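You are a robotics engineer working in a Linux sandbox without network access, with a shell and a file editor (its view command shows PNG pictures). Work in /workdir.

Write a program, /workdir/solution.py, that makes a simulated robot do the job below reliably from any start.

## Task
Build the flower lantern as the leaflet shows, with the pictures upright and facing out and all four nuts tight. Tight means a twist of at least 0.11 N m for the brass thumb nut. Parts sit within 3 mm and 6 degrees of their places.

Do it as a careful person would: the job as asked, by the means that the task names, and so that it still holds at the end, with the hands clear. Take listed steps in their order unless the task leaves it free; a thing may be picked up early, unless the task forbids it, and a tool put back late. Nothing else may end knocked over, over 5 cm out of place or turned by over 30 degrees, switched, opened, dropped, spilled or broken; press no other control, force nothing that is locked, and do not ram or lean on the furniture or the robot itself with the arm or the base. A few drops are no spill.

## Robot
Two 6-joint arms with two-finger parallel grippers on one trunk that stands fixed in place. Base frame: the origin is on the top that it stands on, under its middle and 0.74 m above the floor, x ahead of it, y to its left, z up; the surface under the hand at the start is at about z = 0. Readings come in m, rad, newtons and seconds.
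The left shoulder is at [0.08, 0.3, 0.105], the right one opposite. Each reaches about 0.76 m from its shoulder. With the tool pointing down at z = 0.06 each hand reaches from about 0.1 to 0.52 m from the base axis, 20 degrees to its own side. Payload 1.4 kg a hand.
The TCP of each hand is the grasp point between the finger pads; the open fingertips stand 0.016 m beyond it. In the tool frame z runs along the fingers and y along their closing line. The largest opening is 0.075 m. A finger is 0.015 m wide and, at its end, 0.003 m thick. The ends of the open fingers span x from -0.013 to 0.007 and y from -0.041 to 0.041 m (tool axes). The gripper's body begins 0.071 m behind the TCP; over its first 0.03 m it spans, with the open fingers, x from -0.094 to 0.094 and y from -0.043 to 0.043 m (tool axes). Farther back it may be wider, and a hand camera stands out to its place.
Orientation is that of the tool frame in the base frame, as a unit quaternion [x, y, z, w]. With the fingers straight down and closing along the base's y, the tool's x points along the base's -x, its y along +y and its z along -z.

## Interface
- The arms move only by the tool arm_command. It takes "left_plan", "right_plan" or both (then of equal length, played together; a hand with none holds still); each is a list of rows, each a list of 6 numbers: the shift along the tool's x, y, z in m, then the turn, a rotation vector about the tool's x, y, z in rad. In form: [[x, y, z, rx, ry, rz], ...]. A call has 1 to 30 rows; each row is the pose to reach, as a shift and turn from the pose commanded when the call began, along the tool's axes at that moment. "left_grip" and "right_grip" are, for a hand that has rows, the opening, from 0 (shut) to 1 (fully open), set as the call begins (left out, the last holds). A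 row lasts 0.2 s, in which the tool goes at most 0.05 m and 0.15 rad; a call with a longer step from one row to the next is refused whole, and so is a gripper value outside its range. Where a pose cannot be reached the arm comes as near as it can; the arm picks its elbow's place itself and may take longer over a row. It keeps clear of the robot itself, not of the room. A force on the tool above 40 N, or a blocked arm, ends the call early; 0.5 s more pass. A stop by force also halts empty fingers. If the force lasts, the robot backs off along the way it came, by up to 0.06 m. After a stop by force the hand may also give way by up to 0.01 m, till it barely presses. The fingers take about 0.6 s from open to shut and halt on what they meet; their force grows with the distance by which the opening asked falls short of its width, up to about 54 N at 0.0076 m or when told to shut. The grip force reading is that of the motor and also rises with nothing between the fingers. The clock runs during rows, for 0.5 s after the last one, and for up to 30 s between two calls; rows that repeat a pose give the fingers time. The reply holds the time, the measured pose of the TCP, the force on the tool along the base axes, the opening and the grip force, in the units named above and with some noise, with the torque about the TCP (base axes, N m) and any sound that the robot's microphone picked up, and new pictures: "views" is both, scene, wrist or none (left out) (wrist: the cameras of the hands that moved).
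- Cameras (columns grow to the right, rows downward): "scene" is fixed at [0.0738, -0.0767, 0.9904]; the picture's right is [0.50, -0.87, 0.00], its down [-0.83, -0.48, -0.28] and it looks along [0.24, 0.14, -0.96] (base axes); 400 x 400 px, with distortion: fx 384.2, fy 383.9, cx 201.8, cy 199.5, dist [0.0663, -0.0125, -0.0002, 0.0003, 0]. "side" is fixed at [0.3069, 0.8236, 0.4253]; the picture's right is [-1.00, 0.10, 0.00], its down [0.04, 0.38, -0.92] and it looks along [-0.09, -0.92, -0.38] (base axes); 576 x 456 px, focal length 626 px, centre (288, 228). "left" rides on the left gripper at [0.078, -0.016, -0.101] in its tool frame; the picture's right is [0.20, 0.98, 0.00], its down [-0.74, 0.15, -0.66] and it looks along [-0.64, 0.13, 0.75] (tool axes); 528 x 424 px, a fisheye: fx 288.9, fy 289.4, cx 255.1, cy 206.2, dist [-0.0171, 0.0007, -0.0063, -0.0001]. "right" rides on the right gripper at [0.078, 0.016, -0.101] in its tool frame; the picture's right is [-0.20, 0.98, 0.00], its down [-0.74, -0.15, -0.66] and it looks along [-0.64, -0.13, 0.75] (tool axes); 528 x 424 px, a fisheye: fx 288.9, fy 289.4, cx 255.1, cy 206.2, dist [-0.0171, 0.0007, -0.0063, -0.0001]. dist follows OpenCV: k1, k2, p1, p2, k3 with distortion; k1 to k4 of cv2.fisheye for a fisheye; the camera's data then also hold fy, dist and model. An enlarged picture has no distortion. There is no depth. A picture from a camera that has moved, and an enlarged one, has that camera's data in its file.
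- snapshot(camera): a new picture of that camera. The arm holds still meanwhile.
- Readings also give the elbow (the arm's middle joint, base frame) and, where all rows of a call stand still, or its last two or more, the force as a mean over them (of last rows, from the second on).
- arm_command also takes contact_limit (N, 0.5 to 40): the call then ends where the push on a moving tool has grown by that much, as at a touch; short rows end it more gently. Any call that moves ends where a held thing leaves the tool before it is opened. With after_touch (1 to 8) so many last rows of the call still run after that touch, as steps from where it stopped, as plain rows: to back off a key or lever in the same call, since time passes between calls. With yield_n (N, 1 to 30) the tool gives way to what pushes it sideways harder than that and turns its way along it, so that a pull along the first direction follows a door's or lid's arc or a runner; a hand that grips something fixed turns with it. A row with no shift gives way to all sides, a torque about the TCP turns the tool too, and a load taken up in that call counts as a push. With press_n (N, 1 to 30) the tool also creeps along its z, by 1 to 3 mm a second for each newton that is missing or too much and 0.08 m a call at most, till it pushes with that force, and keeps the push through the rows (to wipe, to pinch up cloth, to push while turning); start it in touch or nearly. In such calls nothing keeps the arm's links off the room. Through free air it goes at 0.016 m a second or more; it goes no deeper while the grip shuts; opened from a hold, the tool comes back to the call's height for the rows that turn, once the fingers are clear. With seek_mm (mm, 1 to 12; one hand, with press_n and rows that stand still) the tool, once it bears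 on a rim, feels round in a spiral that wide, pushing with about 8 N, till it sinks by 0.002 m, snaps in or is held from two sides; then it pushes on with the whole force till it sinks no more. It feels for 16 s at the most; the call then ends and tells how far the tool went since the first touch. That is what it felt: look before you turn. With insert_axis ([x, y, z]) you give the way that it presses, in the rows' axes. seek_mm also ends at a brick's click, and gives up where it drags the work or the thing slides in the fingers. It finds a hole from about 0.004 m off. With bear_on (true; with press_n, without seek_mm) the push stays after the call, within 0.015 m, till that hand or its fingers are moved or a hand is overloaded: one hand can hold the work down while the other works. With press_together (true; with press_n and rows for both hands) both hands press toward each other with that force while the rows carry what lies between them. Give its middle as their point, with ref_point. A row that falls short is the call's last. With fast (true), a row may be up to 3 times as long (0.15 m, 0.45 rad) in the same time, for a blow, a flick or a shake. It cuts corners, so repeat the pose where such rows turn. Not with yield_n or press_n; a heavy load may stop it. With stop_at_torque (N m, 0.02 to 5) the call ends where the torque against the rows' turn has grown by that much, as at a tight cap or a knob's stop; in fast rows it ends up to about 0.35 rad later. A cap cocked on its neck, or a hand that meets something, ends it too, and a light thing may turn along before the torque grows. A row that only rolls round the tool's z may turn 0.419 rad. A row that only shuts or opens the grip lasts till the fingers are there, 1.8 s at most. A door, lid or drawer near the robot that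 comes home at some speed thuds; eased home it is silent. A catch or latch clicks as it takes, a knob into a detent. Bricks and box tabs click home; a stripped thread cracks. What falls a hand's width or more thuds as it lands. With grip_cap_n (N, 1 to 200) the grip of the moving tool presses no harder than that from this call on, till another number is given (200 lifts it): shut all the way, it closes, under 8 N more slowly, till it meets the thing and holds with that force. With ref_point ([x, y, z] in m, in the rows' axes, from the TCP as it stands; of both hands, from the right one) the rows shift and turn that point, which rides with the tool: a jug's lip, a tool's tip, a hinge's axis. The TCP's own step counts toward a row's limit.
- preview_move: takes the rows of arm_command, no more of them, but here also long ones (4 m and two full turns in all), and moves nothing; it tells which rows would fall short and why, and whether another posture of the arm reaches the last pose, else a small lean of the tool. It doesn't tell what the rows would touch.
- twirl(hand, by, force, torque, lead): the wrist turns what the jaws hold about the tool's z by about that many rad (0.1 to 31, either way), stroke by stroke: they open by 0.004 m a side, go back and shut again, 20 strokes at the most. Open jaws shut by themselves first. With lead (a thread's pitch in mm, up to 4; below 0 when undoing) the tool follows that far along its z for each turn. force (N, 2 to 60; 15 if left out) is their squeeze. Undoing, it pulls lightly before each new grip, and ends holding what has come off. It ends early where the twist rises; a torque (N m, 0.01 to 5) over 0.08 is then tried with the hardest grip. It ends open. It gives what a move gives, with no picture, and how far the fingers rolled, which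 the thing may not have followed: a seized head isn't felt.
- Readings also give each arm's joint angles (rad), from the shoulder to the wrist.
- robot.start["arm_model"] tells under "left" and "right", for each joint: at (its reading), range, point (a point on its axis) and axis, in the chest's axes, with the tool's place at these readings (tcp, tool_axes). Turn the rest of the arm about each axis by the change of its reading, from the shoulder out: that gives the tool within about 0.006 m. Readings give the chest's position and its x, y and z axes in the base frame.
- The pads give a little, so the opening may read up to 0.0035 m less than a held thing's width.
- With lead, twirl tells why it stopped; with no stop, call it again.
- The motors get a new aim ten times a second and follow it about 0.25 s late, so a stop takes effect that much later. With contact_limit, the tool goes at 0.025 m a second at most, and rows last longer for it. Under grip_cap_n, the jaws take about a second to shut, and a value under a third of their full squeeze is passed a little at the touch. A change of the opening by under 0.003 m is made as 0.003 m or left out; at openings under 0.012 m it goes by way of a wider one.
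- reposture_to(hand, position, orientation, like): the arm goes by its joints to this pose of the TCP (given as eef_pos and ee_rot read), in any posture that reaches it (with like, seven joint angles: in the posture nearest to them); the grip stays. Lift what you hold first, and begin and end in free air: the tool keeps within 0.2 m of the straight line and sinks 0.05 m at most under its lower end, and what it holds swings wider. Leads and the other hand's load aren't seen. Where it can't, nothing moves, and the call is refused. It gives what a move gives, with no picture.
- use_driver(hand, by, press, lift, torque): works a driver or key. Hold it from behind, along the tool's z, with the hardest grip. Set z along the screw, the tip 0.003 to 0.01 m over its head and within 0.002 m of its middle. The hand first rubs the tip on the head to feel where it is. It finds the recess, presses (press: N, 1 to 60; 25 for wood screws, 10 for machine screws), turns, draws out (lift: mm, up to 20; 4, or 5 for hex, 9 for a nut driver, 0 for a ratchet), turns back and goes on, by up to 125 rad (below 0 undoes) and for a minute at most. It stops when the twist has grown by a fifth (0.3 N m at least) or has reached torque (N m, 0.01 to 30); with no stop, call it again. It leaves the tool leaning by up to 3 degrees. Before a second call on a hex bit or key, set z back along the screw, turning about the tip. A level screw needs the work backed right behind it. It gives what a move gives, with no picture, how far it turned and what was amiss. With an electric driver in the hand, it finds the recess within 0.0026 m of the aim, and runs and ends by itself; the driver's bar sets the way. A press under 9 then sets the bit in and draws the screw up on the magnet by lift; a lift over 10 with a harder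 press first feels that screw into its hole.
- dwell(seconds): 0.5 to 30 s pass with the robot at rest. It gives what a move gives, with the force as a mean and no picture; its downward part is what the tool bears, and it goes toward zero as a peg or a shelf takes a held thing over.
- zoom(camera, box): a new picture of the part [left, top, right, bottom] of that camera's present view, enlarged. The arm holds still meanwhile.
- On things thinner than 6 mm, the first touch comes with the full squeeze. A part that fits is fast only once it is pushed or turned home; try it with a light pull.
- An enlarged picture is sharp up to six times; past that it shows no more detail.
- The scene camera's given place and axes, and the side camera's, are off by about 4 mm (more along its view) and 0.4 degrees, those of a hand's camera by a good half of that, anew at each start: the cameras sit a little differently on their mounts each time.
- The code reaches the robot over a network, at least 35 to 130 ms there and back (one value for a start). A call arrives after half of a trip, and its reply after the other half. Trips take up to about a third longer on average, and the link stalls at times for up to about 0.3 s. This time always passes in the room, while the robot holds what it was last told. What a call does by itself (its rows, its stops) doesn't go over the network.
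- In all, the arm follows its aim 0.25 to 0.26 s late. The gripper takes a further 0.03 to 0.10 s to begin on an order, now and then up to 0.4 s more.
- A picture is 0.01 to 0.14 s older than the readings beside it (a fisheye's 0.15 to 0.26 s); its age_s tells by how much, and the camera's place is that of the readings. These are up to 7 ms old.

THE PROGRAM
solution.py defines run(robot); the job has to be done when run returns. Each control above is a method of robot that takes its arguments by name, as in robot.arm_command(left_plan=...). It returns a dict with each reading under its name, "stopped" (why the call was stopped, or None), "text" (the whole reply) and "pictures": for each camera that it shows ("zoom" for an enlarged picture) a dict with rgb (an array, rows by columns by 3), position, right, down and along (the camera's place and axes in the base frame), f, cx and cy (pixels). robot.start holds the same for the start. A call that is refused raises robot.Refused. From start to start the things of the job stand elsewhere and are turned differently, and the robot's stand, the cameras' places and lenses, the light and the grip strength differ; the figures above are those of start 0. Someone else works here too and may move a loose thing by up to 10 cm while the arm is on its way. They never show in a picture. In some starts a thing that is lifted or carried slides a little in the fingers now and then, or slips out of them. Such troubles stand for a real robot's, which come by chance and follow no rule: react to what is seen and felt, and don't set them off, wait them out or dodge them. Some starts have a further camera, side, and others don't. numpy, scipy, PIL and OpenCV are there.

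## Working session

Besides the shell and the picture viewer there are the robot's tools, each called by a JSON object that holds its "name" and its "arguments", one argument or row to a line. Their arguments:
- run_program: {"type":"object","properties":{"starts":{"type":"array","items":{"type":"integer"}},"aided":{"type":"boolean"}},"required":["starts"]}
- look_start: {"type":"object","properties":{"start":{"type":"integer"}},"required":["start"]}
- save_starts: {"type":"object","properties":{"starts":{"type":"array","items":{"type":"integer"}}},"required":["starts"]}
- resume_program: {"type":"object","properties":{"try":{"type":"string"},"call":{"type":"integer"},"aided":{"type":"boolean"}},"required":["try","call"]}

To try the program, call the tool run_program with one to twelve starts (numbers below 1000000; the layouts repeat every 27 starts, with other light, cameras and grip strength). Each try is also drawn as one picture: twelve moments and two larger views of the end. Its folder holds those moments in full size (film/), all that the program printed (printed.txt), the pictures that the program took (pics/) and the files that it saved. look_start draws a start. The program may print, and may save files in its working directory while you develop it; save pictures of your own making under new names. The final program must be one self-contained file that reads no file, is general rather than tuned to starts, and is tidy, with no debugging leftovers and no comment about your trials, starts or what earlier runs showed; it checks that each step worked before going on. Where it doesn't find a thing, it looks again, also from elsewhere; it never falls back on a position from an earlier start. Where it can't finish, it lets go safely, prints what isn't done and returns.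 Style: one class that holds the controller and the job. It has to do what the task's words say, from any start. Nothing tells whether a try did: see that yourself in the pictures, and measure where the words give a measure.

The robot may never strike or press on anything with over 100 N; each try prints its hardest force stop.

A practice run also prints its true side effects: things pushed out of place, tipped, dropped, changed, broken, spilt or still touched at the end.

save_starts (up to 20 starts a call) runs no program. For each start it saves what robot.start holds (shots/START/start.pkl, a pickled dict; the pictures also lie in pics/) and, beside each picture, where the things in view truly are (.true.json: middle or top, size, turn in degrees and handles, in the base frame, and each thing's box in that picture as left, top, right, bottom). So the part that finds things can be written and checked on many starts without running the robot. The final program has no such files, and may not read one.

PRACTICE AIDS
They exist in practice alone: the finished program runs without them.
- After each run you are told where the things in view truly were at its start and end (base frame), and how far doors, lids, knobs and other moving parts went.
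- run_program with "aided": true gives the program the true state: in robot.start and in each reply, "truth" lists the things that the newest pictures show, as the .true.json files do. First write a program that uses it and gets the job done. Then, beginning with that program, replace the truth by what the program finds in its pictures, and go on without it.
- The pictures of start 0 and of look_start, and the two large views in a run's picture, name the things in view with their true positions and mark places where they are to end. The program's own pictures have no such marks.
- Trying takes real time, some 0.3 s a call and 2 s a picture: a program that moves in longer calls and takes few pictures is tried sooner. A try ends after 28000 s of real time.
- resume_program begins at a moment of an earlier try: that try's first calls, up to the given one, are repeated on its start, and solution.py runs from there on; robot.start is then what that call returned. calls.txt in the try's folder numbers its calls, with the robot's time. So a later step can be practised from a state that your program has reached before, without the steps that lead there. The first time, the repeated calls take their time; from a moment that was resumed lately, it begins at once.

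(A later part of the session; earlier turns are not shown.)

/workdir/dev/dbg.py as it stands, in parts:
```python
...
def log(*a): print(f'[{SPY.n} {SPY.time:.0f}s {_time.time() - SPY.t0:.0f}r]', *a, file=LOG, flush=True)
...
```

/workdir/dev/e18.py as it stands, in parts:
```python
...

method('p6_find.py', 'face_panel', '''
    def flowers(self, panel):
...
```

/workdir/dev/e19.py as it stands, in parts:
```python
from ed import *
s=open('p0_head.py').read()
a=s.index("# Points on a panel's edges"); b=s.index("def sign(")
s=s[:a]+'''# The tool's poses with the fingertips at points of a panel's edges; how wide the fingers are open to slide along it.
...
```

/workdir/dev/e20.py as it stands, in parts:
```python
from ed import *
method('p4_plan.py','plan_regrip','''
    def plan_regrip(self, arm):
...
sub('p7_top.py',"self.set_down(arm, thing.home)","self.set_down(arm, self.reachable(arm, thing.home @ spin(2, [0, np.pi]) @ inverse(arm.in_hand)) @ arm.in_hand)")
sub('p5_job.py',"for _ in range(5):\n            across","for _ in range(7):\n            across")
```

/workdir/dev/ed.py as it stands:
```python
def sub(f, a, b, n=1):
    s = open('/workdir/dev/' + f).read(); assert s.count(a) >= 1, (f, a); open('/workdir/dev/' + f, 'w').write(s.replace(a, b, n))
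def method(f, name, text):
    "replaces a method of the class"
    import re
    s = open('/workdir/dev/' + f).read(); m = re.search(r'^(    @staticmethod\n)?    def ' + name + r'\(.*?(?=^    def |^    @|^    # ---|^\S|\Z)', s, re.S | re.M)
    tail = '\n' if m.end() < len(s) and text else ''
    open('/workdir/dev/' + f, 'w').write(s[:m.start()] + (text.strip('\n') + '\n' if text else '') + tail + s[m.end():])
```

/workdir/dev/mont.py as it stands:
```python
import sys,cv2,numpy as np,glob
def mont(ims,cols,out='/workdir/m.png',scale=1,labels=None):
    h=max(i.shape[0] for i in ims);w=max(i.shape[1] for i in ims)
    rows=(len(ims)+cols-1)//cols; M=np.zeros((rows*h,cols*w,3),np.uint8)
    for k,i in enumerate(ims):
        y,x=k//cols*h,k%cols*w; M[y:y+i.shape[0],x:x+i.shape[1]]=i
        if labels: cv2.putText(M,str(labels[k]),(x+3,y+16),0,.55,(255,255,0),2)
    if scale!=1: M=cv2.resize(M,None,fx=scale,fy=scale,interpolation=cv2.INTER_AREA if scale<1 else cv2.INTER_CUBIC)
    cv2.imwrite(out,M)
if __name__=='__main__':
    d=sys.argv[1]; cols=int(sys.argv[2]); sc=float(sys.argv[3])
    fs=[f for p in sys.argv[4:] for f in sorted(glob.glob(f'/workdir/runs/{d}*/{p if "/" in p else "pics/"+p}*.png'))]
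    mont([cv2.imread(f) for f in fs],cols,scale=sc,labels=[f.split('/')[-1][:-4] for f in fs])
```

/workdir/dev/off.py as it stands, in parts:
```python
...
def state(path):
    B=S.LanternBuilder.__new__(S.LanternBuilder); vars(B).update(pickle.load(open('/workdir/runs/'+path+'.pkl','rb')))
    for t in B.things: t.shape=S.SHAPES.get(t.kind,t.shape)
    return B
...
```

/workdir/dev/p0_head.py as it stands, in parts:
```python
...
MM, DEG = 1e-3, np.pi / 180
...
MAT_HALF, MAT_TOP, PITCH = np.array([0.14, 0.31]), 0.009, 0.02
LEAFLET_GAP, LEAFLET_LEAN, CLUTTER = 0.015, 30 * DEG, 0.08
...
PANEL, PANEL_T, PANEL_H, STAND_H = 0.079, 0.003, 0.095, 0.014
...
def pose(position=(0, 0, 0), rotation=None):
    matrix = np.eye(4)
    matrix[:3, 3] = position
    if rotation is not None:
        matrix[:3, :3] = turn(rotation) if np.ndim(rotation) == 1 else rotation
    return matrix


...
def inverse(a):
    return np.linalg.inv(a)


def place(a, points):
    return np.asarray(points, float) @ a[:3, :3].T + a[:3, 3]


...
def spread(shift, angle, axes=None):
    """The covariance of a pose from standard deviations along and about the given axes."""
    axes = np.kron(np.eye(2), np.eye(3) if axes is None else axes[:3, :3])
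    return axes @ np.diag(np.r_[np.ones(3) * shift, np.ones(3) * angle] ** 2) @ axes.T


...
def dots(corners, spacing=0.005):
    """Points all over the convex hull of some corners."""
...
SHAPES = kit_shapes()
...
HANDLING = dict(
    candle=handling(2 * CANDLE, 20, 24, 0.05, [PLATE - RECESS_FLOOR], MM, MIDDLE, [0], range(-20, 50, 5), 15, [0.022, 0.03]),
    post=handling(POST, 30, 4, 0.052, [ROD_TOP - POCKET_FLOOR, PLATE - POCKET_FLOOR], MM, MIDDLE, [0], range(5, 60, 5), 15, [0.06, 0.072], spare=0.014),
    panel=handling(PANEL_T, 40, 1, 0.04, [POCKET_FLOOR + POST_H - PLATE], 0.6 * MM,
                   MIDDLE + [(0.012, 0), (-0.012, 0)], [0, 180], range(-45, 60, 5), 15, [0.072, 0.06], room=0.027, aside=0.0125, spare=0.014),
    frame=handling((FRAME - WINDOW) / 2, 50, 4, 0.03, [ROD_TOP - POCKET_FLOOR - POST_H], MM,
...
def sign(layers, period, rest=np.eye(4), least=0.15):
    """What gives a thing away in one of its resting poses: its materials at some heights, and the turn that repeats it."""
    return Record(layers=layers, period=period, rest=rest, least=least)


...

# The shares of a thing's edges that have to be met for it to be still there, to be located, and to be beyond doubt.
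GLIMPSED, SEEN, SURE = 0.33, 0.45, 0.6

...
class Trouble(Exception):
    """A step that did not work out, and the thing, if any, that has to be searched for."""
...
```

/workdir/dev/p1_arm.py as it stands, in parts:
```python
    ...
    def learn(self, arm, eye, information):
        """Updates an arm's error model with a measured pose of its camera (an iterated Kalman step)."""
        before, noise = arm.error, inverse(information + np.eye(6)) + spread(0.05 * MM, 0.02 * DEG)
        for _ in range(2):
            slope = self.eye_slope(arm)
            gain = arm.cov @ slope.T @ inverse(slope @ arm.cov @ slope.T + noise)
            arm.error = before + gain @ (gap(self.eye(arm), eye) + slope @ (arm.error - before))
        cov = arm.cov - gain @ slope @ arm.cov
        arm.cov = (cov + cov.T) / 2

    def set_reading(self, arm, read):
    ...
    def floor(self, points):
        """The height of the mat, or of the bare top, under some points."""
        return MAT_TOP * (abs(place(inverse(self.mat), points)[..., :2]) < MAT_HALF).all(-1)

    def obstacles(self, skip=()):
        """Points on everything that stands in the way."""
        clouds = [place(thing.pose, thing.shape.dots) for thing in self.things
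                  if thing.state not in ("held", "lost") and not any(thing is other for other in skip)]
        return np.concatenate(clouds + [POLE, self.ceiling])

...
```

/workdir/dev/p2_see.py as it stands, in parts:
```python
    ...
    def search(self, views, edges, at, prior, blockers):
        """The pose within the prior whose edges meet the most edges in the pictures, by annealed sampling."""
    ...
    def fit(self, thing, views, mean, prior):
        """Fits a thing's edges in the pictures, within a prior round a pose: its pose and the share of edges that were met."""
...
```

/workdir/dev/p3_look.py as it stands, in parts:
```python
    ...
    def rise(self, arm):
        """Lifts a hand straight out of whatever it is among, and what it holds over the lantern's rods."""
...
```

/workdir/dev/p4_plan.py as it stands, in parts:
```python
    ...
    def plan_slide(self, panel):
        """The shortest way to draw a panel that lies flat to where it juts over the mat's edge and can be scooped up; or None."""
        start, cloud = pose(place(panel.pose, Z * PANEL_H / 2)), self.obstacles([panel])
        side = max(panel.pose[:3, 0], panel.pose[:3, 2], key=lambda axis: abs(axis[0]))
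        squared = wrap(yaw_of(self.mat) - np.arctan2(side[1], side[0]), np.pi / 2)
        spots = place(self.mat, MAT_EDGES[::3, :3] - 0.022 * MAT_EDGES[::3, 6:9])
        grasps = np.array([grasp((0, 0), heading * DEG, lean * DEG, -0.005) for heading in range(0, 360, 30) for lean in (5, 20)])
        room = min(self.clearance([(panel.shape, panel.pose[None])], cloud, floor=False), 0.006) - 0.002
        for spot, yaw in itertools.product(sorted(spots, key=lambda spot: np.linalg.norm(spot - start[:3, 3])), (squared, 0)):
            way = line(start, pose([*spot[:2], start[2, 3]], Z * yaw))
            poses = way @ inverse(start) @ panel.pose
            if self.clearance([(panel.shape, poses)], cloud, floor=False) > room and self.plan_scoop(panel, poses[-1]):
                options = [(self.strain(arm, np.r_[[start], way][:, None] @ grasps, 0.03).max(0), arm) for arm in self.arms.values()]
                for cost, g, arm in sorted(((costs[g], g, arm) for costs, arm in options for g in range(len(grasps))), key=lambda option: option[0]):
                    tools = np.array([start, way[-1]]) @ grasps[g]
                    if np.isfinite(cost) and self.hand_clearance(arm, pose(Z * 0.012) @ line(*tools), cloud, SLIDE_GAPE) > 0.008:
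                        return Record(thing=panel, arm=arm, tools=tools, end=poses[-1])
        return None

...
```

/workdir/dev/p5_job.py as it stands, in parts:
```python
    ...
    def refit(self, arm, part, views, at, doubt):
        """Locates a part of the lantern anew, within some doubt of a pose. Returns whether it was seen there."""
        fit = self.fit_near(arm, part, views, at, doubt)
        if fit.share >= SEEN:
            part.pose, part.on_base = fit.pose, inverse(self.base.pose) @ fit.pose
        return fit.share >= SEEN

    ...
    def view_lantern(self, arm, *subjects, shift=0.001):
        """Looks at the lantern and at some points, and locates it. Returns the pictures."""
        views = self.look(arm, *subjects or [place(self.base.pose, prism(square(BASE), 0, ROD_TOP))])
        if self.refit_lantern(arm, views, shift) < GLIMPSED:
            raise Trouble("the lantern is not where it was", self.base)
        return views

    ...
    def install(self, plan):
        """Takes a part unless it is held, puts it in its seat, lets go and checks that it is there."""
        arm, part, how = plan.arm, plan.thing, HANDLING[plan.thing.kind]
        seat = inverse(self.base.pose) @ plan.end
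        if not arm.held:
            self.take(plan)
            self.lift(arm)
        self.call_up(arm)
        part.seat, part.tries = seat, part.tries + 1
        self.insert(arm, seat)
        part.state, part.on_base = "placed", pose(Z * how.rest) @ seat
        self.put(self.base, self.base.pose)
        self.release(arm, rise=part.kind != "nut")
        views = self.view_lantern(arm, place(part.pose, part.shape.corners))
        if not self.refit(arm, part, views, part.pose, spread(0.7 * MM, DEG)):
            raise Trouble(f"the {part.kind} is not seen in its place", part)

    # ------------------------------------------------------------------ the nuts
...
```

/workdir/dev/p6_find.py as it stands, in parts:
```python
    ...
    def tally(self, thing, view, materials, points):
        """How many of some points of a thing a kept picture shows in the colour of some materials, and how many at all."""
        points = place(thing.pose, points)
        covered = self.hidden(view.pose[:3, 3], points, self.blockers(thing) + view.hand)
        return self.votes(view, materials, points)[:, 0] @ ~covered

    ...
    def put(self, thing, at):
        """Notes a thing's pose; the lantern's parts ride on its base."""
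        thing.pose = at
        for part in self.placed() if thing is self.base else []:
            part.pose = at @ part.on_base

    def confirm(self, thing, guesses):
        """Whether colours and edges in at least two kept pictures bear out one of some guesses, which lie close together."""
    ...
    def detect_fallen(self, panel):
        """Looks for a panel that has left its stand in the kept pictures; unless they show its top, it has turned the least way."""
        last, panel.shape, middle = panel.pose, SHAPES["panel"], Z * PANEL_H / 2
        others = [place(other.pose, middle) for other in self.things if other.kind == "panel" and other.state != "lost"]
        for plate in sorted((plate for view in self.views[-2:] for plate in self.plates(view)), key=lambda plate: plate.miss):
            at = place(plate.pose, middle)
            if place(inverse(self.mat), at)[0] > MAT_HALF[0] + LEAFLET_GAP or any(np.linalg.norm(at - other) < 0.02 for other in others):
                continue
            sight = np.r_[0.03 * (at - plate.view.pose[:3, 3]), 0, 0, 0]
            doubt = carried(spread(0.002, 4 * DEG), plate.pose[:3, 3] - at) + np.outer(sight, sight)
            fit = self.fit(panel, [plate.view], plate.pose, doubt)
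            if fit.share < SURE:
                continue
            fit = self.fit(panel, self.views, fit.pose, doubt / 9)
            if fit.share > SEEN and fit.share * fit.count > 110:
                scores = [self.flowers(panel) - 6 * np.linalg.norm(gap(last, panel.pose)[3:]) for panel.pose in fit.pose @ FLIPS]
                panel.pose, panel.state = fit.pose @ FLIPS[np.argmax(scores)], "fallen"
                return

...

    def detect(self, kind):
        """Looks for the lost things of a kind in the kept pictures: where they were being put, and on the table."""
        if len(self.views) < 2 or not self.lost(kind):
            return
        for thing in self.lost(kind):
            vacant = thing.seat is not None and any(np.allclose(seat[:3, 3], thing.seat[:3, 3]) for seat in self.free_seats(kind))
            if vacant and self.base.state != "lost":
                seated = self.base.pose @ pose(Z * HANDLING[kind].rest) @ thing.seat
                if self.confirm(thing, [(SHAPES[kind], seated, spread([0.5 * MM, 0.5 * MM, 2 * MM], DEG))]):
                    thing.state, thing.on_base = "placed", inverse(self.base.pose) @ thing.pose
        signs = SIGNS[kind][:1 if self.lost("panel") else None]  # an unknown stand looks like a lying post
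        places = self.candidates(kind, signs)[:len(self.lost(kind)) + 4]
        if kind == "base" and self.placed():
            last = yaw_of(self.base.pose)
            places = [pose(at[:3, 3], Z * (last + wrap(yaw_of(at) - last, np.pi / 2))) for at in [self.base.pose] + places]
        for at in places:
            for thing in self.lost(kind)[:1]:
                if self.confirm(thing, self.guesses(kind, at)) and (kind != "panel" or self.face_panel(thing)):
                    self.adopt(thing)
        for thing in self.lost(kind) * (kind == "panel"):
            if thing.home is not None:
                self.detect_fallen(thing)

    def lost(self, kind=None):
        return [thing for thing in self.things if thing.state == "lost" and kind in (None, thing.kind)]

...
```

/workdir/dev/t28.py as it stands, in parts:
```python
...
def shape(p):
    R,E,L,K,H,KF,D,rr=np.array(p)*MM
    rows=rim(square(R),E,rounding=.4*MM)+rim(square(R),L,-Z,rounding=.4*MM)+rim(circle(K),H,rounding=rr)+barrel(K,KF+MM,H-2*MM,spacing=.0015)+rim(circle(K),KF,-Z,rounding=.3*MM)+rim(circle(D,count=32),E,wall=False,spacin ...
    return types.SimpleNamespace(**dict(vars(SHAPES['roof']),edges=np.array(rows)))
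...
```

```bash
cd /workdir/dev; cat p2_see.py
```

```text
    # ------------------------------------------------------------------ cameras

    @staticmethod
    def make_view(camera, picture):
        u, _, vt = np.linalg.svd(np.array([picture["right"], picture["down"], picture["along"]], float).T)
        read = pose(picture["position"], u @ vt)
        rgb = cv2.GaussianBlur(np.asarray(picture["rgb"], np.float32), (0, 0), 0.8)
        return Record(camera=camera, rgb=rgb, read=read, pose=read, model=picture.get("model"),
                      dist=picture.get("dist"), f=np.array([picture["f"], picture.get("fy", picture["f"])]),
                      c=np.array([picture["cx"], picture["cy"]]) - 0.5, size=np.array(rgb.shape[1::-1]),
                      fields={}, hand=[])

    @staticmethod
    def project(view, points):
        p = (np.asarray(points, float) - view.pose[:3, 3]) @ view.pose[:3, :3]
        if view.model == "fisheye":
            angle = np.arctan2(np.linalg.norm(p[..., :2], axis=-1), p[..., 2])[..., None]
            return unit(p[..., :2]) * angle * (1 + view.dist[0] * angle ** 2) * view.f + view.c
        flat = p[..., :2] / np.maximum(p[..., 2:], 1e-4)
        if view.model:
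            flat = flat * (1 + view.dist[0] * np.minimum((flat ** 2).sum(-1, keepdims=True), 1))
        return flat * view.f + view.c

    @staticmethod
    def rays(view, pixels):
        """The directions, in the camera's axes, of pixels of an enlarged picture."""
        flat = (np.asarray(pixels, float) - view.c) / view.f
        return unit(np.concatenate([flat, np.ones_like(flat[..., :1])], -1))

    def on_level(self, view, pixels, z):
        rays = self.rays(view, pixels) @ view.pose[:3, :3].T
        return view.pose[:3, 3] + rays * (z - view.pose[2, 3]) / np.minimum(rays[..., 2:], -1e-3)

    @staticmethod
    def sample(image, pixels):
        pixels = np.asarray(pixels, np.float32)
        return cv2.remap(image, pixels if pixels.ndim == 3 else pixels[None], None, cv2.INTER_LINEAR,
                         borderMode=cv2.BORDER_REPLICATE)

    @staticmethod
    def is_green(rgb):
        r, g, b = np.moveaxis(rgb + 4, -1, 0)
        return (g > 1.2 * r) & (g > 1.02 * b) & (b > 0.85 * r)

    # ------------------------------------------------------------------ a camera's place, from the mat's grid

    def grid_points(self, view):
        """Rays to points on the grid's lines, and for each the mat's axis that its line crosses."""
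        green = self.is_green(cv2.GaussianBlur(view.rgb, (0, 0), 1.0))
        green = cv2.erode(green.astype(np.uint8), np.ones((5, 5), np.uint8), borderValue=0)
        rows, columns = np.nonzero(green[::6, ::6])
        pixels, axes = [np.zeros((0, 2))], [np.zeros(0, int)]
        seen = place(inverse(self.mat), self.on_level(view, np.c_[columns, rows] * 6, MAT_TOP))[:, :2]
        seen = seen[(abs(seen) < MAT_HALF + 0.03).all(1)]
        if len(seen) > 30 and np.ptp(seen, axis=0).min() > 0.01:
            grey, step = np.log(view.rgb.sum(-1) + 20), 0.4 * MM
            for axis in (0, 1):
                def pixel(a, b):
                    return self.project(view, self.mat[:3, 3] + a[..., None] * self.mat[:3, axis]
                                        + b[..., None] * self.mat[:3, 1 - axis]).astype(np.float32)
                across = np.arange(seen[:, axis].min(), seen[:, axis].max(), step)
                along = np.arange(seen[:, 1 - axis].min(), seen[:, 1 - axis].max(), MM)
                flat = pixel(*np.meshgrid(across, along))
                free = cv2.erode(cv2.remap(green, flat, None, cv2.INTER_NEAREST), np.ones((7, 11), np.uint8),
                                 borderValue=0)[::4] > 0
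                level = cv2.blur(self.sample(grey, flat), (1, 7))[::4]
                level = ndimage.gaussian_filter1d(level, 1.3, axis=1)
                left, right = level - np.roll(level, 4, 1), level - np.roll(level, -4, 1)
                ridge = left + right
                i, j = np.nonzero((free & (np.minimum(left, right) > 0.012)
                                   & (ridge == cv2.dilate(ridge, np.ones((1, 41), np.uint8))))[:, 1:-1])
                a, b, c = ridge[i, j], ridge[i, j + 1], ridge[i, j + 2]
                pixels.append(pixel(across[j + 1] + 0.5 * step * (a - c) / np.minimum(a - 2 * b + c, -1e-6), along[::4][i]))
                axes.append(np.full(len(i), axis))
        return self.rays(view, np.concatenate(pixels)), np.concatenate(axes)

    def grid_misfit(self, camera, rays, axes):
        """How far each grid point lies from its line, the change of that with the camera's pose, and its range."""
        directions, across = rays @ camera[:3, :3].T, self.mat[:3, :3].T[axes]
        reach = directions * (camera[2, 3] - MAT_TOP) / np.maximum(-directions[:, 2:], 1e-3)
        coordinate = ((camera[:3, 3] + reach - self.mat[:3, 3]) * across).sum(1) + axes * PITCH / 2
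        index = np.floor(coordinate / PITCH)
        odd = np.where(axes == 0, np.isin(index, ODD_LINES[0]), np.isin(index, ODD_LINES[1]))
        slope = across - np.outer((directions * across).sum(1) / np.minimum(directions[:, 2], -1e-3), Z)
        return (coordinate - (index + 0.5) * PITCH + (odd - 0.5) * 0.48 * MM, np.c_[slope, np.cross(reach, slope)],
                np.linalg.norm(reach, axis=1) * np.linalg.norm(slope, axis=1))

    def fit_grid(self, view, prior):
        """The camera's pose that puts the grid points on the lines, with its information matrix; or None."""
        rays, axes = self.grid_points(view)
        if min(np.sum(axes == 0), np.sum(axes == 1)) < 8 or len(axes) < 40:
            return None
        some = self.rng.permutation(len(axes))[:240]
        count = int(np.clip(2e7 * np.trace(prior[3:, 3:]) - 200, 1, 12000))
        steps = self.rng.normal(size=(count, 6)) @ np.linalg.cholesky(prior).T
        steps[0] = 0
        turned = Rotation.from_rotvec(steps[:, 3:]).as_matrix().transpose(0, 2, 1)
        directions = (rays[some] @ view.pose[:3, :3].T @ turned @ self.mat[:3, :3]).astype(np.float32)
        phase = (directions[:, np.arange(len(some)), axes[some]] / np.maximum(-directions[..., 2], 0.05)
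                 * (view.pose[2, 3] + steps[:, 2:3] - MAT_TOP).astype(np.float32) * np.float32(2 * np.pi / PITCH))
        member = np.eye(2)[axes[some]]
        order = np.argsort(-np.hypot(np.cos(phase) @ member, np.sin(phase) @ member).sum(1))
        best, hold = None, np.linalg.inv(prior) / 25
        for step in steps[order[:4]]:
            camera = nudge(view.pose, step)
            wave = np.exp(2j * np.pi * self.grid_misfit(camera, rays, axes)[0] / PITCH) @ np.eye(2)[axes]
            camera[:3, 3] -= self.mat[:3, :2] @ np.angle(wave) * PITCH / (2 * np.pi)
            for width in np.array([3, 2, 1.5, 1, 0.7, 0.5, 0.4, 0.3, 0.3]) * MM:
                misfit, slope, distance = self.grid_misfit(camera, rays, axes)
                noise = np.hypot(0.25 * distance / view.f[0], 0.05 * MM)
                weight = (1 + (misfit / np.maximum(width, 2 * noise)) ** 2) ** -2 / noise ** 2
                information = slope.T @ (slope * weight[:, None])
                camera = nudge(camera, -np.linalg.solve(information + hold, slope.T @ (weight * misfit)))
            share = np.mean(abs(misfit) < np.minimum(3 * noise, 1.2 * MM))
            if share > 0.6 and (best is None or share > best.share):
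                best = Record(pose=camera, information=information / 4, share=share)
        if best:
            lines = np.round((best.pose[:3, 3] - view.pose[:3, 3]) @ self.mat[:3, :2] / PITCH)
            best.pose[:3, 3] -= self.mat[:3, :2] @ lines * PITCH
        return best

    # ------------------------------------------------------------------ a part's place, from its edges

    @staticmethod
    def hidden(eye, points, blockers):
        """Which points lie behind or in one of the blockers: each a pose, the planes of a solid and a margin."""
        covered = np.zeros(len(points), bool)
        for at, planes, margin in blockers:
            normals = planes[:, :3] @ at[:3, :3].T
            start = normals @ (eye - at[:3, 3]) + planes[:, 3] - margin
            rate = (points - eye) @ normals.T + 1e-12
            cut = -start / rate
            enter, leave = np.where(rate < 0, cut, 0).max(1), np.where(rate > 0, cut, 9).min(1)
            covered |= (enter < leave) & (leave > 0) & (enter < 1 - 2.5 * MM / np.linalg.norm(points - eye, axis=1))
        return covered

    def outline(self, view, edges, at, blockers=None):
        """A shape's edge samples in a view: which show, their pixels, normals and motion with the pose."""
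        eye, axes = view.pose[:3, 3], at[:3, :3].T
        points, along, face_a, face_b = place(at, edges[:, :3]), *(edges[:, i:i + 3] @ axes for i in (3, 6, 9))
        sight = eye - points
        sees_a, sees_b = [(unit(sight) * face).sum(1) for face in (face_a, face_b)]
        is_barrel, outward = ~edges[:, 6:9].any(1), unit(np.cross(along, sight))
        sign = np.where(is_barrel, edges[:, 11], np.sign((outward * (face_a + face_b)).sum(1)))
        bulge = np.where((~is_barrel & (np.minimum(sees_a, sees_b) > 0))[:, None], unit(face_a + face_b), outward * sign[:, None])
        points = points + edges[:, 12:] * (bulge - (face_a + face_b) * ~is_barrel[:, None])
        pixels = self.project(view, points)
        local = (points - eye) @ view.pose[:3, :3]
        depth = np.maximum(local[:, 2], 1e-3)
        shift = (view.pose[:3, :2].T - (local[:, :2] / depth[:, None])[..., None] * view.pose[:3, 2]) * (view.f[0] / depth)[:, None, None]
        tangent = (shift @ along[..., None])[..., 0]
        scale = view.f[0] / depth
        shows = ((is_barrel | (np.maximum(sees_a, sees_b) > 0.1)) & (depth > 0.02) & (np.linalg.norm(tangent, axis=1) > 0.25 * scale)
                 & (pixels > 3).all(1) & (pixels < view.size - 4).all(1))
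        if blockers and shows.any():
            shows[shows] = ~self.hidden(eye, points[shows], blockers)
        return Record(shows=shows, points=points, pixels=pixels, normals=unit(tangent[:, ::-1] * [1, -1]), scale=scale,
                      motion=np.concatenate([shift, np.cross((points - at[:3, 3])[:, None], shift)], -1))

    @staticmethod
    def edge_field(view, blur):
        """Thin edges as vectors of twice their direction, blurred so that a clear edge still peaks at about 1."""
        if 0 not in view.fields:
            dx, dy = [cv2.Sobel(view.rgb, cv2.CV_32F, i, 1 - i) / 8 for i in (1, 0)]
            tensor = cv2.GaussianBlur(np.dstack([(dx * dx - dy * dy).sum(-1), (2 * dx * dy).sum(-1)]), (0, 0), 0.8)
            size = np.sqrt(np.hypot(tensor[..., 0], tensor[..., 1])) + 1e-6
            angle = 0.5 * np.arctan2(tensor[..., 1], tensor[..., 0])
            here = np.dstack(np.meshgrid(*[np.arange(n, dtype=np.float32) for n in view.size]))
            across = np.dstack([np.cos(angle), np.sin(angle)])
            crest = np.all([size >= cv2.remap(size, here + s * across, None, cv2.INTER_LINEAR) for s in (1, -1)], axis=0)
            view.grain = float(np.median(size))
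            floor = 3.5 * view.grain + 0.008 * view.rgb.sum(-1)
            view.fields[0] = tensor * (crest / (size ** 2 + floor ** 2))[..., None]
        if blur not in view.fields:
            field = cv2.GaussianBlur(view.fields[0], (0, 0), blur) * 2.5 * blur
            view.fields[blur] = field / np.maximum(np.hypot(field[..., :1], field[..., 1:]), 1)
        return view.fields[blur]

    def search(self, views, edges, at, prior, blockers):
        """The pose within the prior whose edges meet the most edges in the pictures, by annealed sampling."""
        root, seen = np.linalg.cholesky(prior), []
        for view, blocking in zip(views, blockers):
            trace = self.outline(view, edges, at, blocking)
            some = self.rng.permutation(np.flatnonzero(trace.shows))[:220]
            if len(some) > 5:
                (nx, ny), motion = trace.normals[some].T, trace.motion[some] @ root
                seen.append((view, trace.pixels[some], motion, np.c_[nx * nx - ny * ny, 2 * nx * ny].astype(np.float32),
                             np.sqrt((motion ** 2).sum((1, 2)).mean())))
        if not seen:
            return at
        kept, width, widest = np.zeros((1, 6)), 1.3, max(entry[4] for entry in seen)
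        while True:
            count = 1500 if len(kept) == 1 else 500
            draws = np.r_[kept, kept[self.rng.integers(len(kept), size=count)] + width * self.rng.normal(size=(count, 6))]
            score = 0
            for view, pixels, motion, double, extent in seen:
                field = self.edge_field(view, min((1.2, 2.0, 3.5, 6.0), key=lambda b: abs(b - 0.25 * width * extent)))
                moved = pixels + (draws @ motion.reshape(-1, 6).T).reshape(len(draws), -1, 2)
                score = score + np.maximum((self.sample(field, moved) * double).sum(-1), 0).sum(1)
            score = score / sum(len(entry[1]) for entry in seen) - 0.004 * (draws ** 2).sum(1)
            kept, width = draws[np.argsort(-score)[:25]], width * 0.55
            if width * widest < 1.0:
                return nudge(at, root @ kept[0])

    def match(self, view, trace, reach):
        """For the samples that show: the offset in pixels to the nearest clear edge, and how clear it is."""
        self.edge_field(view, 0)
        pixels, normals = trace.pixels[trace.shows], trace.normals[trace.shows]
        offsets = np.arange(-reach - 2, reach + 2.1, 0.5)
        track = pixels[:, None] + offsets[:, None] * normals[:, None]
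        rows = [self.sample(view.rgb, track + s * normals[:, None, ::-1] * [1, -1]) for s in (-1.5, 0, 1.5)]
        profile = sum(rows) / 3
        across = np.linalg.norm(profile[:, 3:] - profile[:, :-3], axis=-1) / 1.5
        along = np.linalg.norm(rows[0] - rows[2], axis=-1)[:, 2:-1] / 3
        floor = 2.5 * view.grain + 0.005 * profile.sum(-1)[:, 2:-1]
        clear = (across ** 2 / (across ** 2 + floor ** 2) * (across > 1.5 * along))[:, 1:-1]
        a, b, c = across[:, :-2], across[:, 1:-1], across[:, 2:]
        where = offsets[2:-3] + 0.25 + 0.25 * (a - c) / np.minimum(a - 2 * b + c, -1e-6)
        peak = (b >= a) & (b > c) & (b > 0.25 * b.max(1, keepdims=True))
        pick = np.arange(len(b)), np.argmax(peak * clear * np.exp(-0.5 * np.minimum((where / reach) ** 2, 50)), axis=1)
        return np.clip(where[pick], -20, 20), (peak * clear)[pick]

    def fit(self, thing, views, mean, prior):
        """Fits a thing's edges in the pictures, within a prior round a pose: its pose and the share of edges that were met."""
        def blockers(at):
            return [others + [(at, planes, -0.8 * MM) for planes in thing.shape.solids] + view.hand for view in views]

        edges, others, hold = thing.shape.edges, self.blockers(thing), np.linalg.inv(prior)
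        at = self.search(views, edges, mean, prior, blockers(mean))
        showing = [self.outline(view, edges, at, blocking).shows for view, blocking in zip(views, blockers(at))]
        for reach in (4.0, 3.0, 2.5, 2.0, 2.0, 2.0):
            information, pull, met = hold.copy(), hold @ gap(at, mean), [np.zeros(0)]
            for view, shows in zip(views, showing):
                trace = self.outline(view, edges, at)
                trace.shows &= shows
                if trace.shows.any():
                    offset, clear = self.match(view, trace, reach)
                    noise = np.hypot(0.35, 0.08 * MM * trace.scale[trace.shows])
                    weight = clear ** 2 / (1 + (offset / (0.75 * reach * noise)) ** 2) ** 2 / (2 * noise) ** 2
                    slope = (trace.normals[trace.shows, None] @ trace.motion[trace.shows])[:, 0]
                    information += slope.T @ (slope * weight[:, None])
                    pull += slope.T @ (weight * offset)
                    met.append((clear > 0.4) & (abs(offset) < 0.4 + 1.6 * noise))
            at = nudge(at, np.linalg.solve(information, pull))
        met = np.concatenate(met)
        return Record(pose=at, count=len(met), share=met.sum() / max(len(met), 12))
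```

View /workdir/m.png

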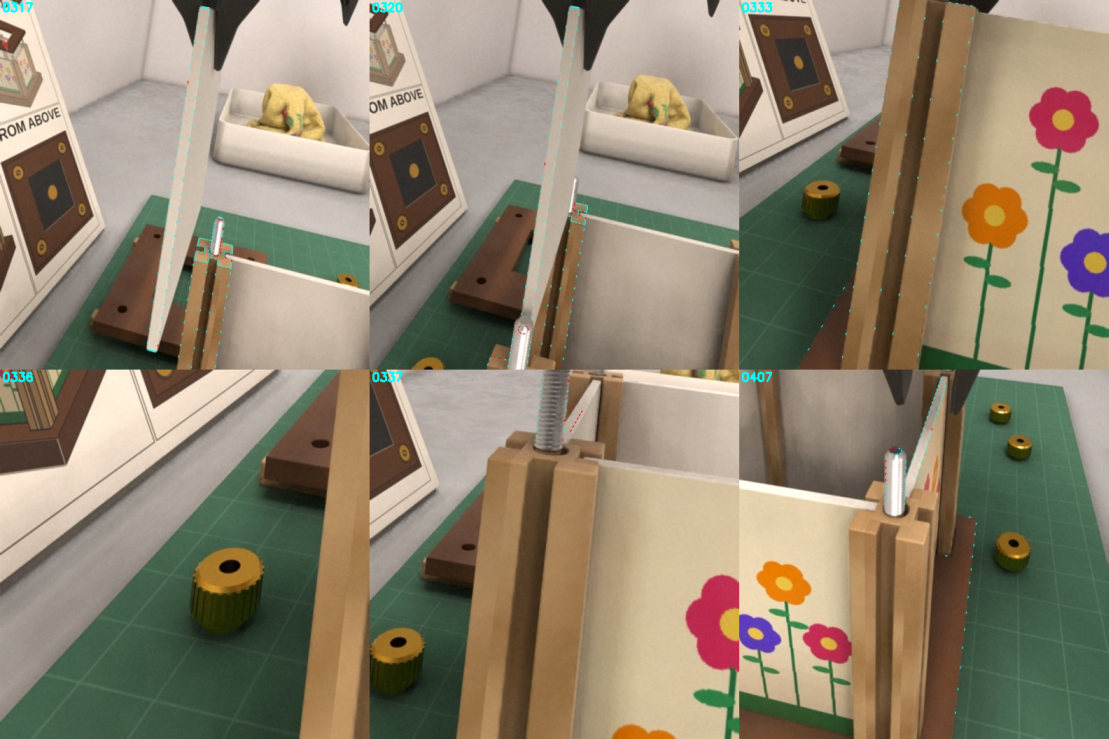

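```bash
cd /workdir/dev; cat off.py | head -40; cat > t55.py <<'E'
from off import *
for f in sys.argv[1:]:
    B=state(f); B.robot=None
    for v in B.views: v.rgb=v.rgb.astype(np.float32)
    p=B.lost('panel')[0]; p.shape=SHAPES['panel']
    seated=B.base.pose@p.seat; B.put(p,seated); pts=SHAPES['panel'].dots; pts=pts[::len(pts)//200+1]
    print(f,[ (B.tally(p,v,['cream'],pts).round(), B.tally(p,v,['table'],pts).round()[0]) for v in B.views])
    for v in B.views:
        r=B.fit(p,[v],seated,spread([.5*MM,.5*MM,2*MM],DEG)); print(round(r.share,2),r.count,end=' | ')
    r=B.fit(p,B.views,seated,spread([.5*MM,.5*MM,2*MM],DEG)); print('all',round(r.share,2),r.count)
E
ls ../runs/045_start192/views*.pkl | xargs -n1 basename | tr '\n' ' '; python3 t55.py 045_start192/views370 045_start192/views438
```

```text
"offline helpers"
import sys,pickle,glob,numpy as np,cv2,types,time
from mont import mont
np.set_printoptions(precision=2,suppress=True,linewidth=200)
def build(*files):
    m=types.ModuleType('sol'); exec(compile(''.join(open('/workdir/dev/'+f).read() for f in files),'sol','exec'),m.__dict__); return m
def logpics(run):
    for e in pickle.load(open(glob.glob(f'/workdir/runs/{run}/log.pkl')[0],'rb')):
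        if 'pic' in e: yield e,dict(e['pic'],rgb=cv2.imdecode(e['pic']['rgb'],1))
def draw(B,view,items,up=1):
    im=np.clip(view.rgb*1.3,0,255).astype(np.uint8)[...,::-1].copy()
    if up!=1: im=cv2.resize(im,None,fx=up,fy=up,interpolation=cv2.INTER_CUBIC)
    for edges,at,bl in items:
        l=B.outline(view,edges,at,bl)
        if not l.shows.any(): continue
        o,c=B.match(view,l,2.)
        for p,n,ok in zip((l.pixels[l.shows]+.5)*up-.5,l.normals[l.shows],(c>.4)&(abs(o)<1.3)):
            t=n[::-1]*[1,-1]*1.5
            cv2.line(im,tuple(((p-t)*16).astype(int)),tuple(((p+t)*16).astype(int)),(255,255,0) if ok else (0,0,255),1,cv2.LINE_AA,4)
    return im[::-1,::-1].copy() if view.camera in ('left','right') else im
import json,os
PARTS=sorted(f for f in os.listdir('/workdir/dev') if f[0]=='p' and f[1].isdigit() and f[2]=='_')
S=build(*PARTS,'truth.py'); globals().update({k:v for k,v in vars(S).items() if k[0]!='_'})
def truth_of(s): return [t for f in glob.glob(f'/workdir/shots/{s}/pics/*.true.json') for t in json.load(open(f))['things']]
def fake(s):
    d=pickle.load(open(f'/workdir/shots/{s}/start.pkl','rb')); B=S.LanternBuilder(types.SimpleNamespace(start=d,Refused=KeyError))
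    B.things=things_from_truth(B,truth_of(s)); B.mat=mat_from(B.things); B.base=next(t for t in B.things if t.kind=='base'); return B
LAYOUTS=[s for s in range(27) if s!=15]
def state(path):
    B=S.LanternBuilder.__new__(S.LanternBuilder); vars(B).update(pickle.load(open('/workdir/runs/'+path+'.pkl','rb')))
    for t in B.things: t.shape=S.SHAPES.get(t.kind,t.shape)
    return B
def picview(run,n,camera='left'):
    calls=[int(l.split()[0]) for l in open(f'/workdir/runs/{run}/calls.txt') if l.split()[-1]=='zoom']
    fs=sorted(glob.glob(f'/workdir/runs/{run}/pics/*_zoom.png'),key=lambda f:int(f.split('/')[-1].split('_')[0])); f=fs[calls.index(n)+len(fs)-len(calls)]
    j=json.load(open(f[:-4]+'.json')); j['rgb']=cv2.imread(f)[...,::-1]
    return S.LanternBuilder.make_view(camera,j)
views289.pkl views346.pkl views349.pkl views352.pkl views355.pkl views358.pkl views361.pkl views364.pkl views367.pkl views370.pkl views414.pkl views417.pkl views420.pkl views423.pkl views426.pkl views429.pkl views432.pkl views435.pkl views438.pkl views446.pkl views449.pkl views452.pkl views455.pkl views458.pkl views461.pkl views464.pkl views467.pkl views490.pkl views493.pkl views496.pkl views499.pkl views502.pkl views505.pkl views508.pkl views511.pkl views514.pkl views522.pkl views525.pkl views528.pkl views531.pkl views534.pkl views537.pkl views540.pkl views543.pkl views546.pkl views554.pkl views557.pkl views560.pkl views563.pkl views566.pkl views569.pkl views572.pkl views575.pkl views578.pkl views586.pkl views589.pkl views592.pkl views595.pkl views598.pkl views601.pkl views604.pkl views607.pkl views610.pkl views618.pkl views621.pkl views624.pkl views627.pkl views630.pkl views633.pkl views636.pkl views639.pkl views642.pkl views650.pkl views653.pkl views656.pkl views659.pkl views662.pkl views665.pkl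 views668.pkl views671.pkl views674.pkl views682.pkl views685.pkl views706.pkl views709.pkl views712.pkl views715.pkl views718.pkl views721.pkl views724.pkl views727.pkl views730.pkl views738.pkl views750.pkl views753.pkl views756.pkl 045_start192/views370 [(array([  8., 117.], dtype=float32), np.float32(83.0)), (array([  6., 115.], dtype=float32), np.float32(63.0)), (array([  8., 117.], dtype=float32), np.float32(99.0)), (array([  6., 105.], dtype=float32), np.float32(71.0)), (array([ 19., 111.], dtype=float32), np.float32(77.0)), (array([ 13., 109.], dtype=float32), np.float32(79.0)), (array([ 9., 98.], dtype=float32), np.float32(70.0)), (array([ 5., 53.], dtype=float32), np.float32(33.0)), (array([ 6., 74.], dtype=float32), np.float32(64.0)), (array([  7., 112.], dtype=float32), np.float32(63.0))]
0.96 48 | 0.88 42 | 0.95 44 | 0.76 62 | 0.82 44 | 0.91 34 | 0.98 41 | 0.76 17 | 0.87 38 | 0.97 30 | all 0.9 402
045_start192/views438 [(array([ 4., 73.], dtype=float32), np.float32(34.0)), (array([ 1., 89.], dtype=float32), np.float32(40.0)), (array([ 5., 22.], dtype=float32), np.float32(16.0)), (array([ 8., 50.], dtype=float32), np.float32(39.0)), (array([ 3., 92.], dtype=float32), np.float32(84.0)), (array([ 9., 68.], dtype=float32), np.float32(59.0)), (array([ 2., 54.], dtype=float32), np.float32(31.0)), (array([ 23., 127.], dtype=float32), np.float32(83.0)), (array([  8., 100.], dtype=float32), np.float32(80.0)), (array([  6., 101.], dtype=float32), np.float32(67.0))]
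0.89 38 | 0.66 35 | 0.33 4 | 0.75 10 | 0.68 60 | 0.72 40 | 0.96 25 | 0.89 47 | 0.95 40 | 0.91 22 | all 0.88 336
```

```bash
cd /workdir/runs; for d in 037_* 045_*; do echo $d $(stat -c %y $d/$(ls -tr $d | grep state | head -1) | cut -c12-19) $(stat -c %y $d/log.txt | cut -c12-19) $(tail -n1 $d/log.txt); done
```

```text
037_start157 03:05:05 03:52:12 [922 1277s 3015r] END []
037_start164 03:03:56 03:50:54 [913 1315s 2951r] END []
037_start172 03:05:28 03:50:37 [858 1213s 2919r] END []
037_start175 03:05:04 03:51:47 [916 1278s 2991r] END []
037_start176 03:06:09 03:53:21 [927 1317s 3098r] END []
037_start186 03:04:00 03:51:28 [951 1244s 2985r] END []
037_start187 03:03:52 03:47:25 [835 1228s 2744r] END []
037_start188 03:06:23 03:49:02 [849 1209s 2825r] END []
045_start190 05:38:07 05:56:20 [642 831s 1290r] END ['panel']
045_start191 05:37:42 06:04:16 [728 1242s 1767r] END ['panel']
045_start192 05:36:13 06:01:52 [785 1172s 1622r] END ['panel']
045_start200 05:36:08 06:36:08 [1381 1930s 3678r] END ['candle', 'panel']
```

```bash
cd /workdir/dev; cat > t56.py <<'E'
from off import *
import re
for run in sys.argv[1:]:
  seen=[]
  for l in open(f'/workdir/runs/{run}/log.txt'):
    if 'FALLEN? fallen' not in l: continue
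    n=int(l[1:].split()[0]); c=np.array(re.search(r'fallen \[([^\]]*)\]',l).group(1).split(),float)
    if sum(np.linalg.norm(c-s)<10 for s in seen)>1: continue
    seen.append(c)
    B=state(f'{run}/views{n}'); B.robot=None
    for v in B.views: v.rgb=v.rgb.astype(np.float32)
    p=B.lost('panel')[0]; B.detect_fallen(p)
    if p.state!='fallen': print(run,n,c,'rejected'); continue
    per=[B.fit(p,[v],p.pose,spread(.7*MM,.5*DEG)) for v in B.views]
    al=B.fit(p,B.views,p.pose,spread(.7*MM,.5*DEG))
    pts=SHAPES['panel'].dots[::3]
    col=[tuple(B.tally(p,v,['cream','table','brass','red','blue'],pts).round().astype(int).tolist()) for v in B.views]
    cor=place(p.pose,p.shape.corners)
    print(run[-3:],n,(place(p.pose,Z*.0475)*1e3).round(),'mat',(place(inverse(B.mat),place(p.pose,Z*.0475))*1e3).round()[:2],'low',round((cor[:,2]-B.floor(cor)).min()*1e3),'all',round(al.share,2),al.count,' '.join(f'{r.share:.2f}/{r.count}' for r in per if r.count>15),l[l.index(' T['):].strip())
E
ls ../runs/04[0-3]*/views* | head; (python3 t56.py 045_start190 045_start191 > a.txt 2>&1 &); python3 t56.py 045_start192 045_start200 043_start187 > b.txt 2>&1; sleep 5; cat a.txt b.txt
```

```text
../runs/040_start187/views211.pkl
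../runs/040_start187/views214.pkl
../runs/040_start187/views217.pkl
../runs/040_start187/views303.pkl
../runs/040_start187/views306.pkl
../runs/041_start187/views211.pkl
../runs/041_start187/views214.pkl
../runs/042_start187/views211.pkl
../runs/042_start187/views214.pkl
../runs/042_start187/views217.pkl
045_start190 374 [ 372. -681.   54.] rejected
190 390 [190.  -1.   7.] mat [-174.  243.] low 0 all 0.65 204 0.81/57 0.71/147 T[-1.3  6.8 -0.2] tilt 83.6/96
190 560 [190.  -2.   7.] mat [-174.  242.] low 0 all 0.72 378 0.72/189 0.77/189 T[-1.4  6.   0.2] tilt 84.2/96
191 529 [512. 257.  52.] mat [144. 201.] low 3 all 0.49 292 0.28/107 0.54/57 0.73/124 T[240.7 150.3 -27.4] tilt 92.2/0
191 558 [ 399. -416.   38.] mat [  31. -472.] low 12 all 0.54 244 0.44/153 0.75/87 T[  74.1 -448.6  -40.8] tilt 67.8/0
191 575 [517. 240.  61.] mat [149. 184.] low 5 all 0.5 244 0.88/91 0.26/136 T[246.1 133.  -17.8] tilt 42.9/0
191 622 [281. 287.  13.] mat [-87. 231.] low -36 all 0.58 245 0.34/122 0.62/48 0.95/76 T[ 143.    57.    10.9] tilt 34.4/90
191 661 [ 405. -427.   35.] mat [  37. -483.] low 8 all 0.52 233 0.36/114 0.66/120 T[  79.9 -458.9  -43.8] tilt 64.9/0
191 685 [143. 240.  -2.] mat [-225.  184.] low -4 all 0.73 263 0.91/66 0.74/189 T[ 4.9  9.8 -3.9] tilt 90.1/90
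191 693 [141. 238.   1.] mat [-227.  182.] low -2 all 0.73 336 0.73/147 0.78/189 T[ 3.3  8.2 -1.3] tilt 89.0/90
192 289 [390. 231.  23.] mat [ 74. 147.] low 11 all 0.66 269 0.62/98 0.72/170 T[  3.6 -15.3  -2.3] tilt 90.2/90
192 467 [466. 273.  59.] mat [150. 189.] low 0 all 0.49 690 0.66/50 0.68/80 0.50/124 0.38/79 0.59/128 0.55/31 0.49/69 0.52/128 T[152.2 129.7 -20.4] tilt 47.4/0
192 685 [416. 313.  23.] mat [100. 229.] low -24 all 0.44 257 0.20/93 0.45/76 0.95/76 T[101.8 169.5 -56.3] tilt 42.8/0
192 738 [455. 295.  60.] mat [139. 211.] low 6 all 0.44 302 0.73/113 0.47/189 T[140.9 151.1 -19. ] tilt 68.3/0
192 756 [ 467. -175.   47.] mat [ 151. -259.] low -7 all 0.59 193 0.75/52 0.61/141 T[ 151.9 -229.3  -32.2] tilt 16.8/0
200 237 [320.  77.  35.] mat [-37. 219.] low -14 all 0.7 196 0.78/59 0.80/126 T[-10.3   3.5 -20. ] tilt 84.1/6
045_start200 260 [330. 107.  39.] rejected
200 764 [398. -77.  83.] mat [33. 61.] low 32 all 0.55 719 0.40/43 0.34/29 0.11/19 0.73/127 0.34/152 0.69/91 0.69/127 0.56/131 T[ 1.7  8.5  4.5] tilt 94.3/0
045_start200 1089 [504. 110.  40.] rejected
187 211 [189. 313.  19.] mat [-123.  217.] low 0 all 0.72 261 0.84/92 0.65/170 T[-2.5 -3.9 -0.2] tilt 110.8/111
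```

```bash
cd /workdir/dev; grep -A3 "== SCOOP" ../runs/045_start{192,200}/log.txt ../runs/043*/log.txt | grep "fit panel" | cut -c1-150; python3 - <<'E'
from ed import *
sub('p5_job.py', """        views = self.view_lantern(arm, place(part.pose, part.shape.corners))
        if not self.refit(arm, part, views, part.pose, spread(0.7 * MM, DEG)):
            raise Trouble(f"the {part.kind} is not seen in its place", part)
""", """        for _ in range(2):
            views = self.view_lantern(arm, place(part.pose, part.shape.corners))
            if self.refit(arm, part, views, part.pose, spread(0.7 * MM, DEG)):
                return
            self.rise(arm)
        raise Trouble(f"the {part.kind} is not seen in its place", part)
""")
sub('p6_find.py', """    def detect(self, kind):""", """    def detect_seated(self, thing):
        \"\"\"Looks for a lost thing in the seat that it was being put into; from inside the lantern only its edges may tell.\"\"\"
        thing.shape, seated = SHAPES[thing.kind], self.base.pose @ pose(Z * HANDLING[thing.kind].rest) @ thing.seat
        doubt = spread([0.5 * MM, 0.5 * MM, 2 * MM], DEG)
        fit = self.fit(thing, self.views, seated, doubt)
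        if fit.share > PLAIN and fit.count > 100:
            thing.pose = fit.pose
        elif not self.confirm(thing, [(thing.shape, seated, doubt)]):
            return
        thing.state, thing.on_base = "placed", inverse(self.base.pose) @ thing.pose

    def detect(self, kind):""")
sub('p6_find.py', """                seated = self.base.pose @ pose(Z * HANDLING[kind].rest) @ thing.seat
                if self.confirm(thing, [(SHAPES[kind], seated, spread([0.5 * MM, 0.5 * MM, 2 * MM], DEG))]):
                    thing.state, thing.on_base = "placed", inverse(self.base.pose) @ thing.pose
""", """                self.detect_seated(thing)
""")
sub('p0_head.py', """to be located, and to be beyond doubt.
GLIMPSED, SEEN, SURE = 0.33, 0.45, 0.6""", """to be located, to be beyond doubt,
# and to be so without its colour.
GLIMPSED, SEEN, SURE, PLAIN = 0.33, 0.45, 0.6, 0.75""")
sub('p6_find.py', """            if place(inverse(self.mat), at)[0] > MAT_HALF[0] + LEAFLET_GAP or any(np.linalg.norm(at - other) < 0.02 for other in others):
""", """            ahead, aside, _ = place(inverse(self.mat), at)
            if ahead > MAT_HALF[0] or abs(aside) > MAT_HALF[1] + 0.11 or any(np.linalg.norm(at - other) < 0.02 for other in others):
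""")
sub('p6_find.py', """            if fit.share > SEEN and fit.share * fit.count > 110:
""", """            if fit.share > SURE and fit.count > 180 and place(fit.pose, panel.shape.corners)[:, 2].min() > -0.01:
""")
sub('p4_plan.py', """        start, cloud = pose(place(panel.pose, Z * PANEL_H / 2)), self.obstacles([panel])
""", """        if not 0 < place(panel.pose, panel.shape.corners)[:, 2].max() - MAT_TOP < 0.012:
            return None
        start, cloud = pose(place(panel.pose, Z * PANEL_H / 2)), self.obstacles([panel])
        lying = pose(rotation=np.cross(panel.pose[:3, 1], Z) * np.sign(panel.pose[2, 1])) @ inverse(start) @ panel.pose
""")
sub('p4_plan.py', """pose([*spot[:2], start[2, 3]], Z * yaw))
            poses = way @ inverse(start) @ panel.pose
""", """pose(spot + Z * PANEL_T / 2, Z * yaw))
            poses = way @ lying
""")
sub('p4_plan.py', "draw a panel that lies flat to where", "draw a panel that lies on the mat to where")
E
cat > t57.py <<'E'
from off import *
for f in sys.argv[1:]:
    B=state(f); B.robot=None
    for v in B.views: v.rgb=v.rgb.astype(np.float32)
    p=B.lost('panel')[0]; old=B.fit
    def fit(*a): r=old(*a); print(round(r.share,2),r.count,end=' | '); return r
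    B.fit=fit; B.detect_seated(p); print(f,len(B.views),p.state)
E
python3 t57.py 045_start192/views{346,349,370,438} 045_start190/views{359,362,374,390,560} 045_start191/views{273,276,297,360,422,529} 045_start200/views237
cat > t58.py <<'E'
from off import *
import os
f=sorted(glob.glob('/workdir/runs/045_start190/state5*.pkl'))[0]
B=state('045_start190/state560'); p=[t for t in B.things if t.state=='fallen'][0]; t0=time.process_time()
print(place(p.pose,p.shape.corners)[:,2].max(), B.mat[:3,3]); s=B.plan_slide(p); print(s and (s.arm.name,s.tools[:,:3,3]),time.process_time()-t0)
E
python3 t58.py
```

```text
../runs/045_start192/log.txt-[292 371s 646r]    fit panel fallen [-2.93 -1.53  1.46]mm [-0.81  0.57 -1.25]deg share 0.83 342
../runs/045_start192/log.txt-[470 645s 1029r]    fit panel fallen [-1.15 -0.92 -0.27]mm [ 0.93 -1.15  0.29]deg share 0.35 65
../runs/045_start192/log.txt-[688 1006s 1463r]    fit panel fallen [ 1.2  -0.92 -0.5 ]mm [ 1.15  0.87  0.72]deg share 0.58 152
../runs/045_start192/log.txt-[741 1098s 1555r]    fit panel fallen [ 0.05  0.77 -1.06]mm [ 1.17 -1.38  0.22]deg share 0.29 268
../runs/045_start200/log.txt-[240 288s 497r]    fit panel fallen [-2.09 -2.17  1.28]mm [ 2.7   0.52  1.42]deg share 0.42 216
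../runs/045_start200/log.txt-[767 1082s 1906r]    fit panel fallen [-0.51  0.55  0.85]mm [-1.09 -0.11  0.26]deg share 0.52 84
../runs/045_start200/log.txt-[1379 1922s 3673r]    fit panel fallen [ 0.07 -0.07  0.14]mm [-0.04 -0.28 -0.26]deg share 0.03 206
../runs/043_start187/log.txt-[214 284s 18r]    fit panel fallen [-0.18  0.21 -0.08]mm [-0.43  0.08 -0.08]deg share 0.83 268
0.91 89 | 045_start192/views346 2 lost
0.92 133 | 045_start192/views349 3 placed
0.93 391 | 045_start192/views370 10 placed
0.89 298 | 045_start192/views438 10 placed
0.22 76 | 045_start190/views359 2 lost
0.29 96 | 045_start190/views362 3 lost
0.28 281 | 045_start190/views374 7 lost
0.22 141 | 045_start190/views390 4 lost
0.0 0 | 045_start190/views560 2 lost
0.26 61 | 045_start191/views273 2 lost
0.2 107 | 045_start191/views276 3 lost
0.2 267 | 045_start191/views297 10 lost
0.32 314 | 045_start191/views360 10 lost
0.83 630 | 045_start191/views422 10 placed
0.82 366 | 045_start191/views529 5 placed
0.52 75 | 045_start200/views237 2 lost
0.014265012147865365 [ 0.36 -0.24  0.01]
None 0.573244155
```

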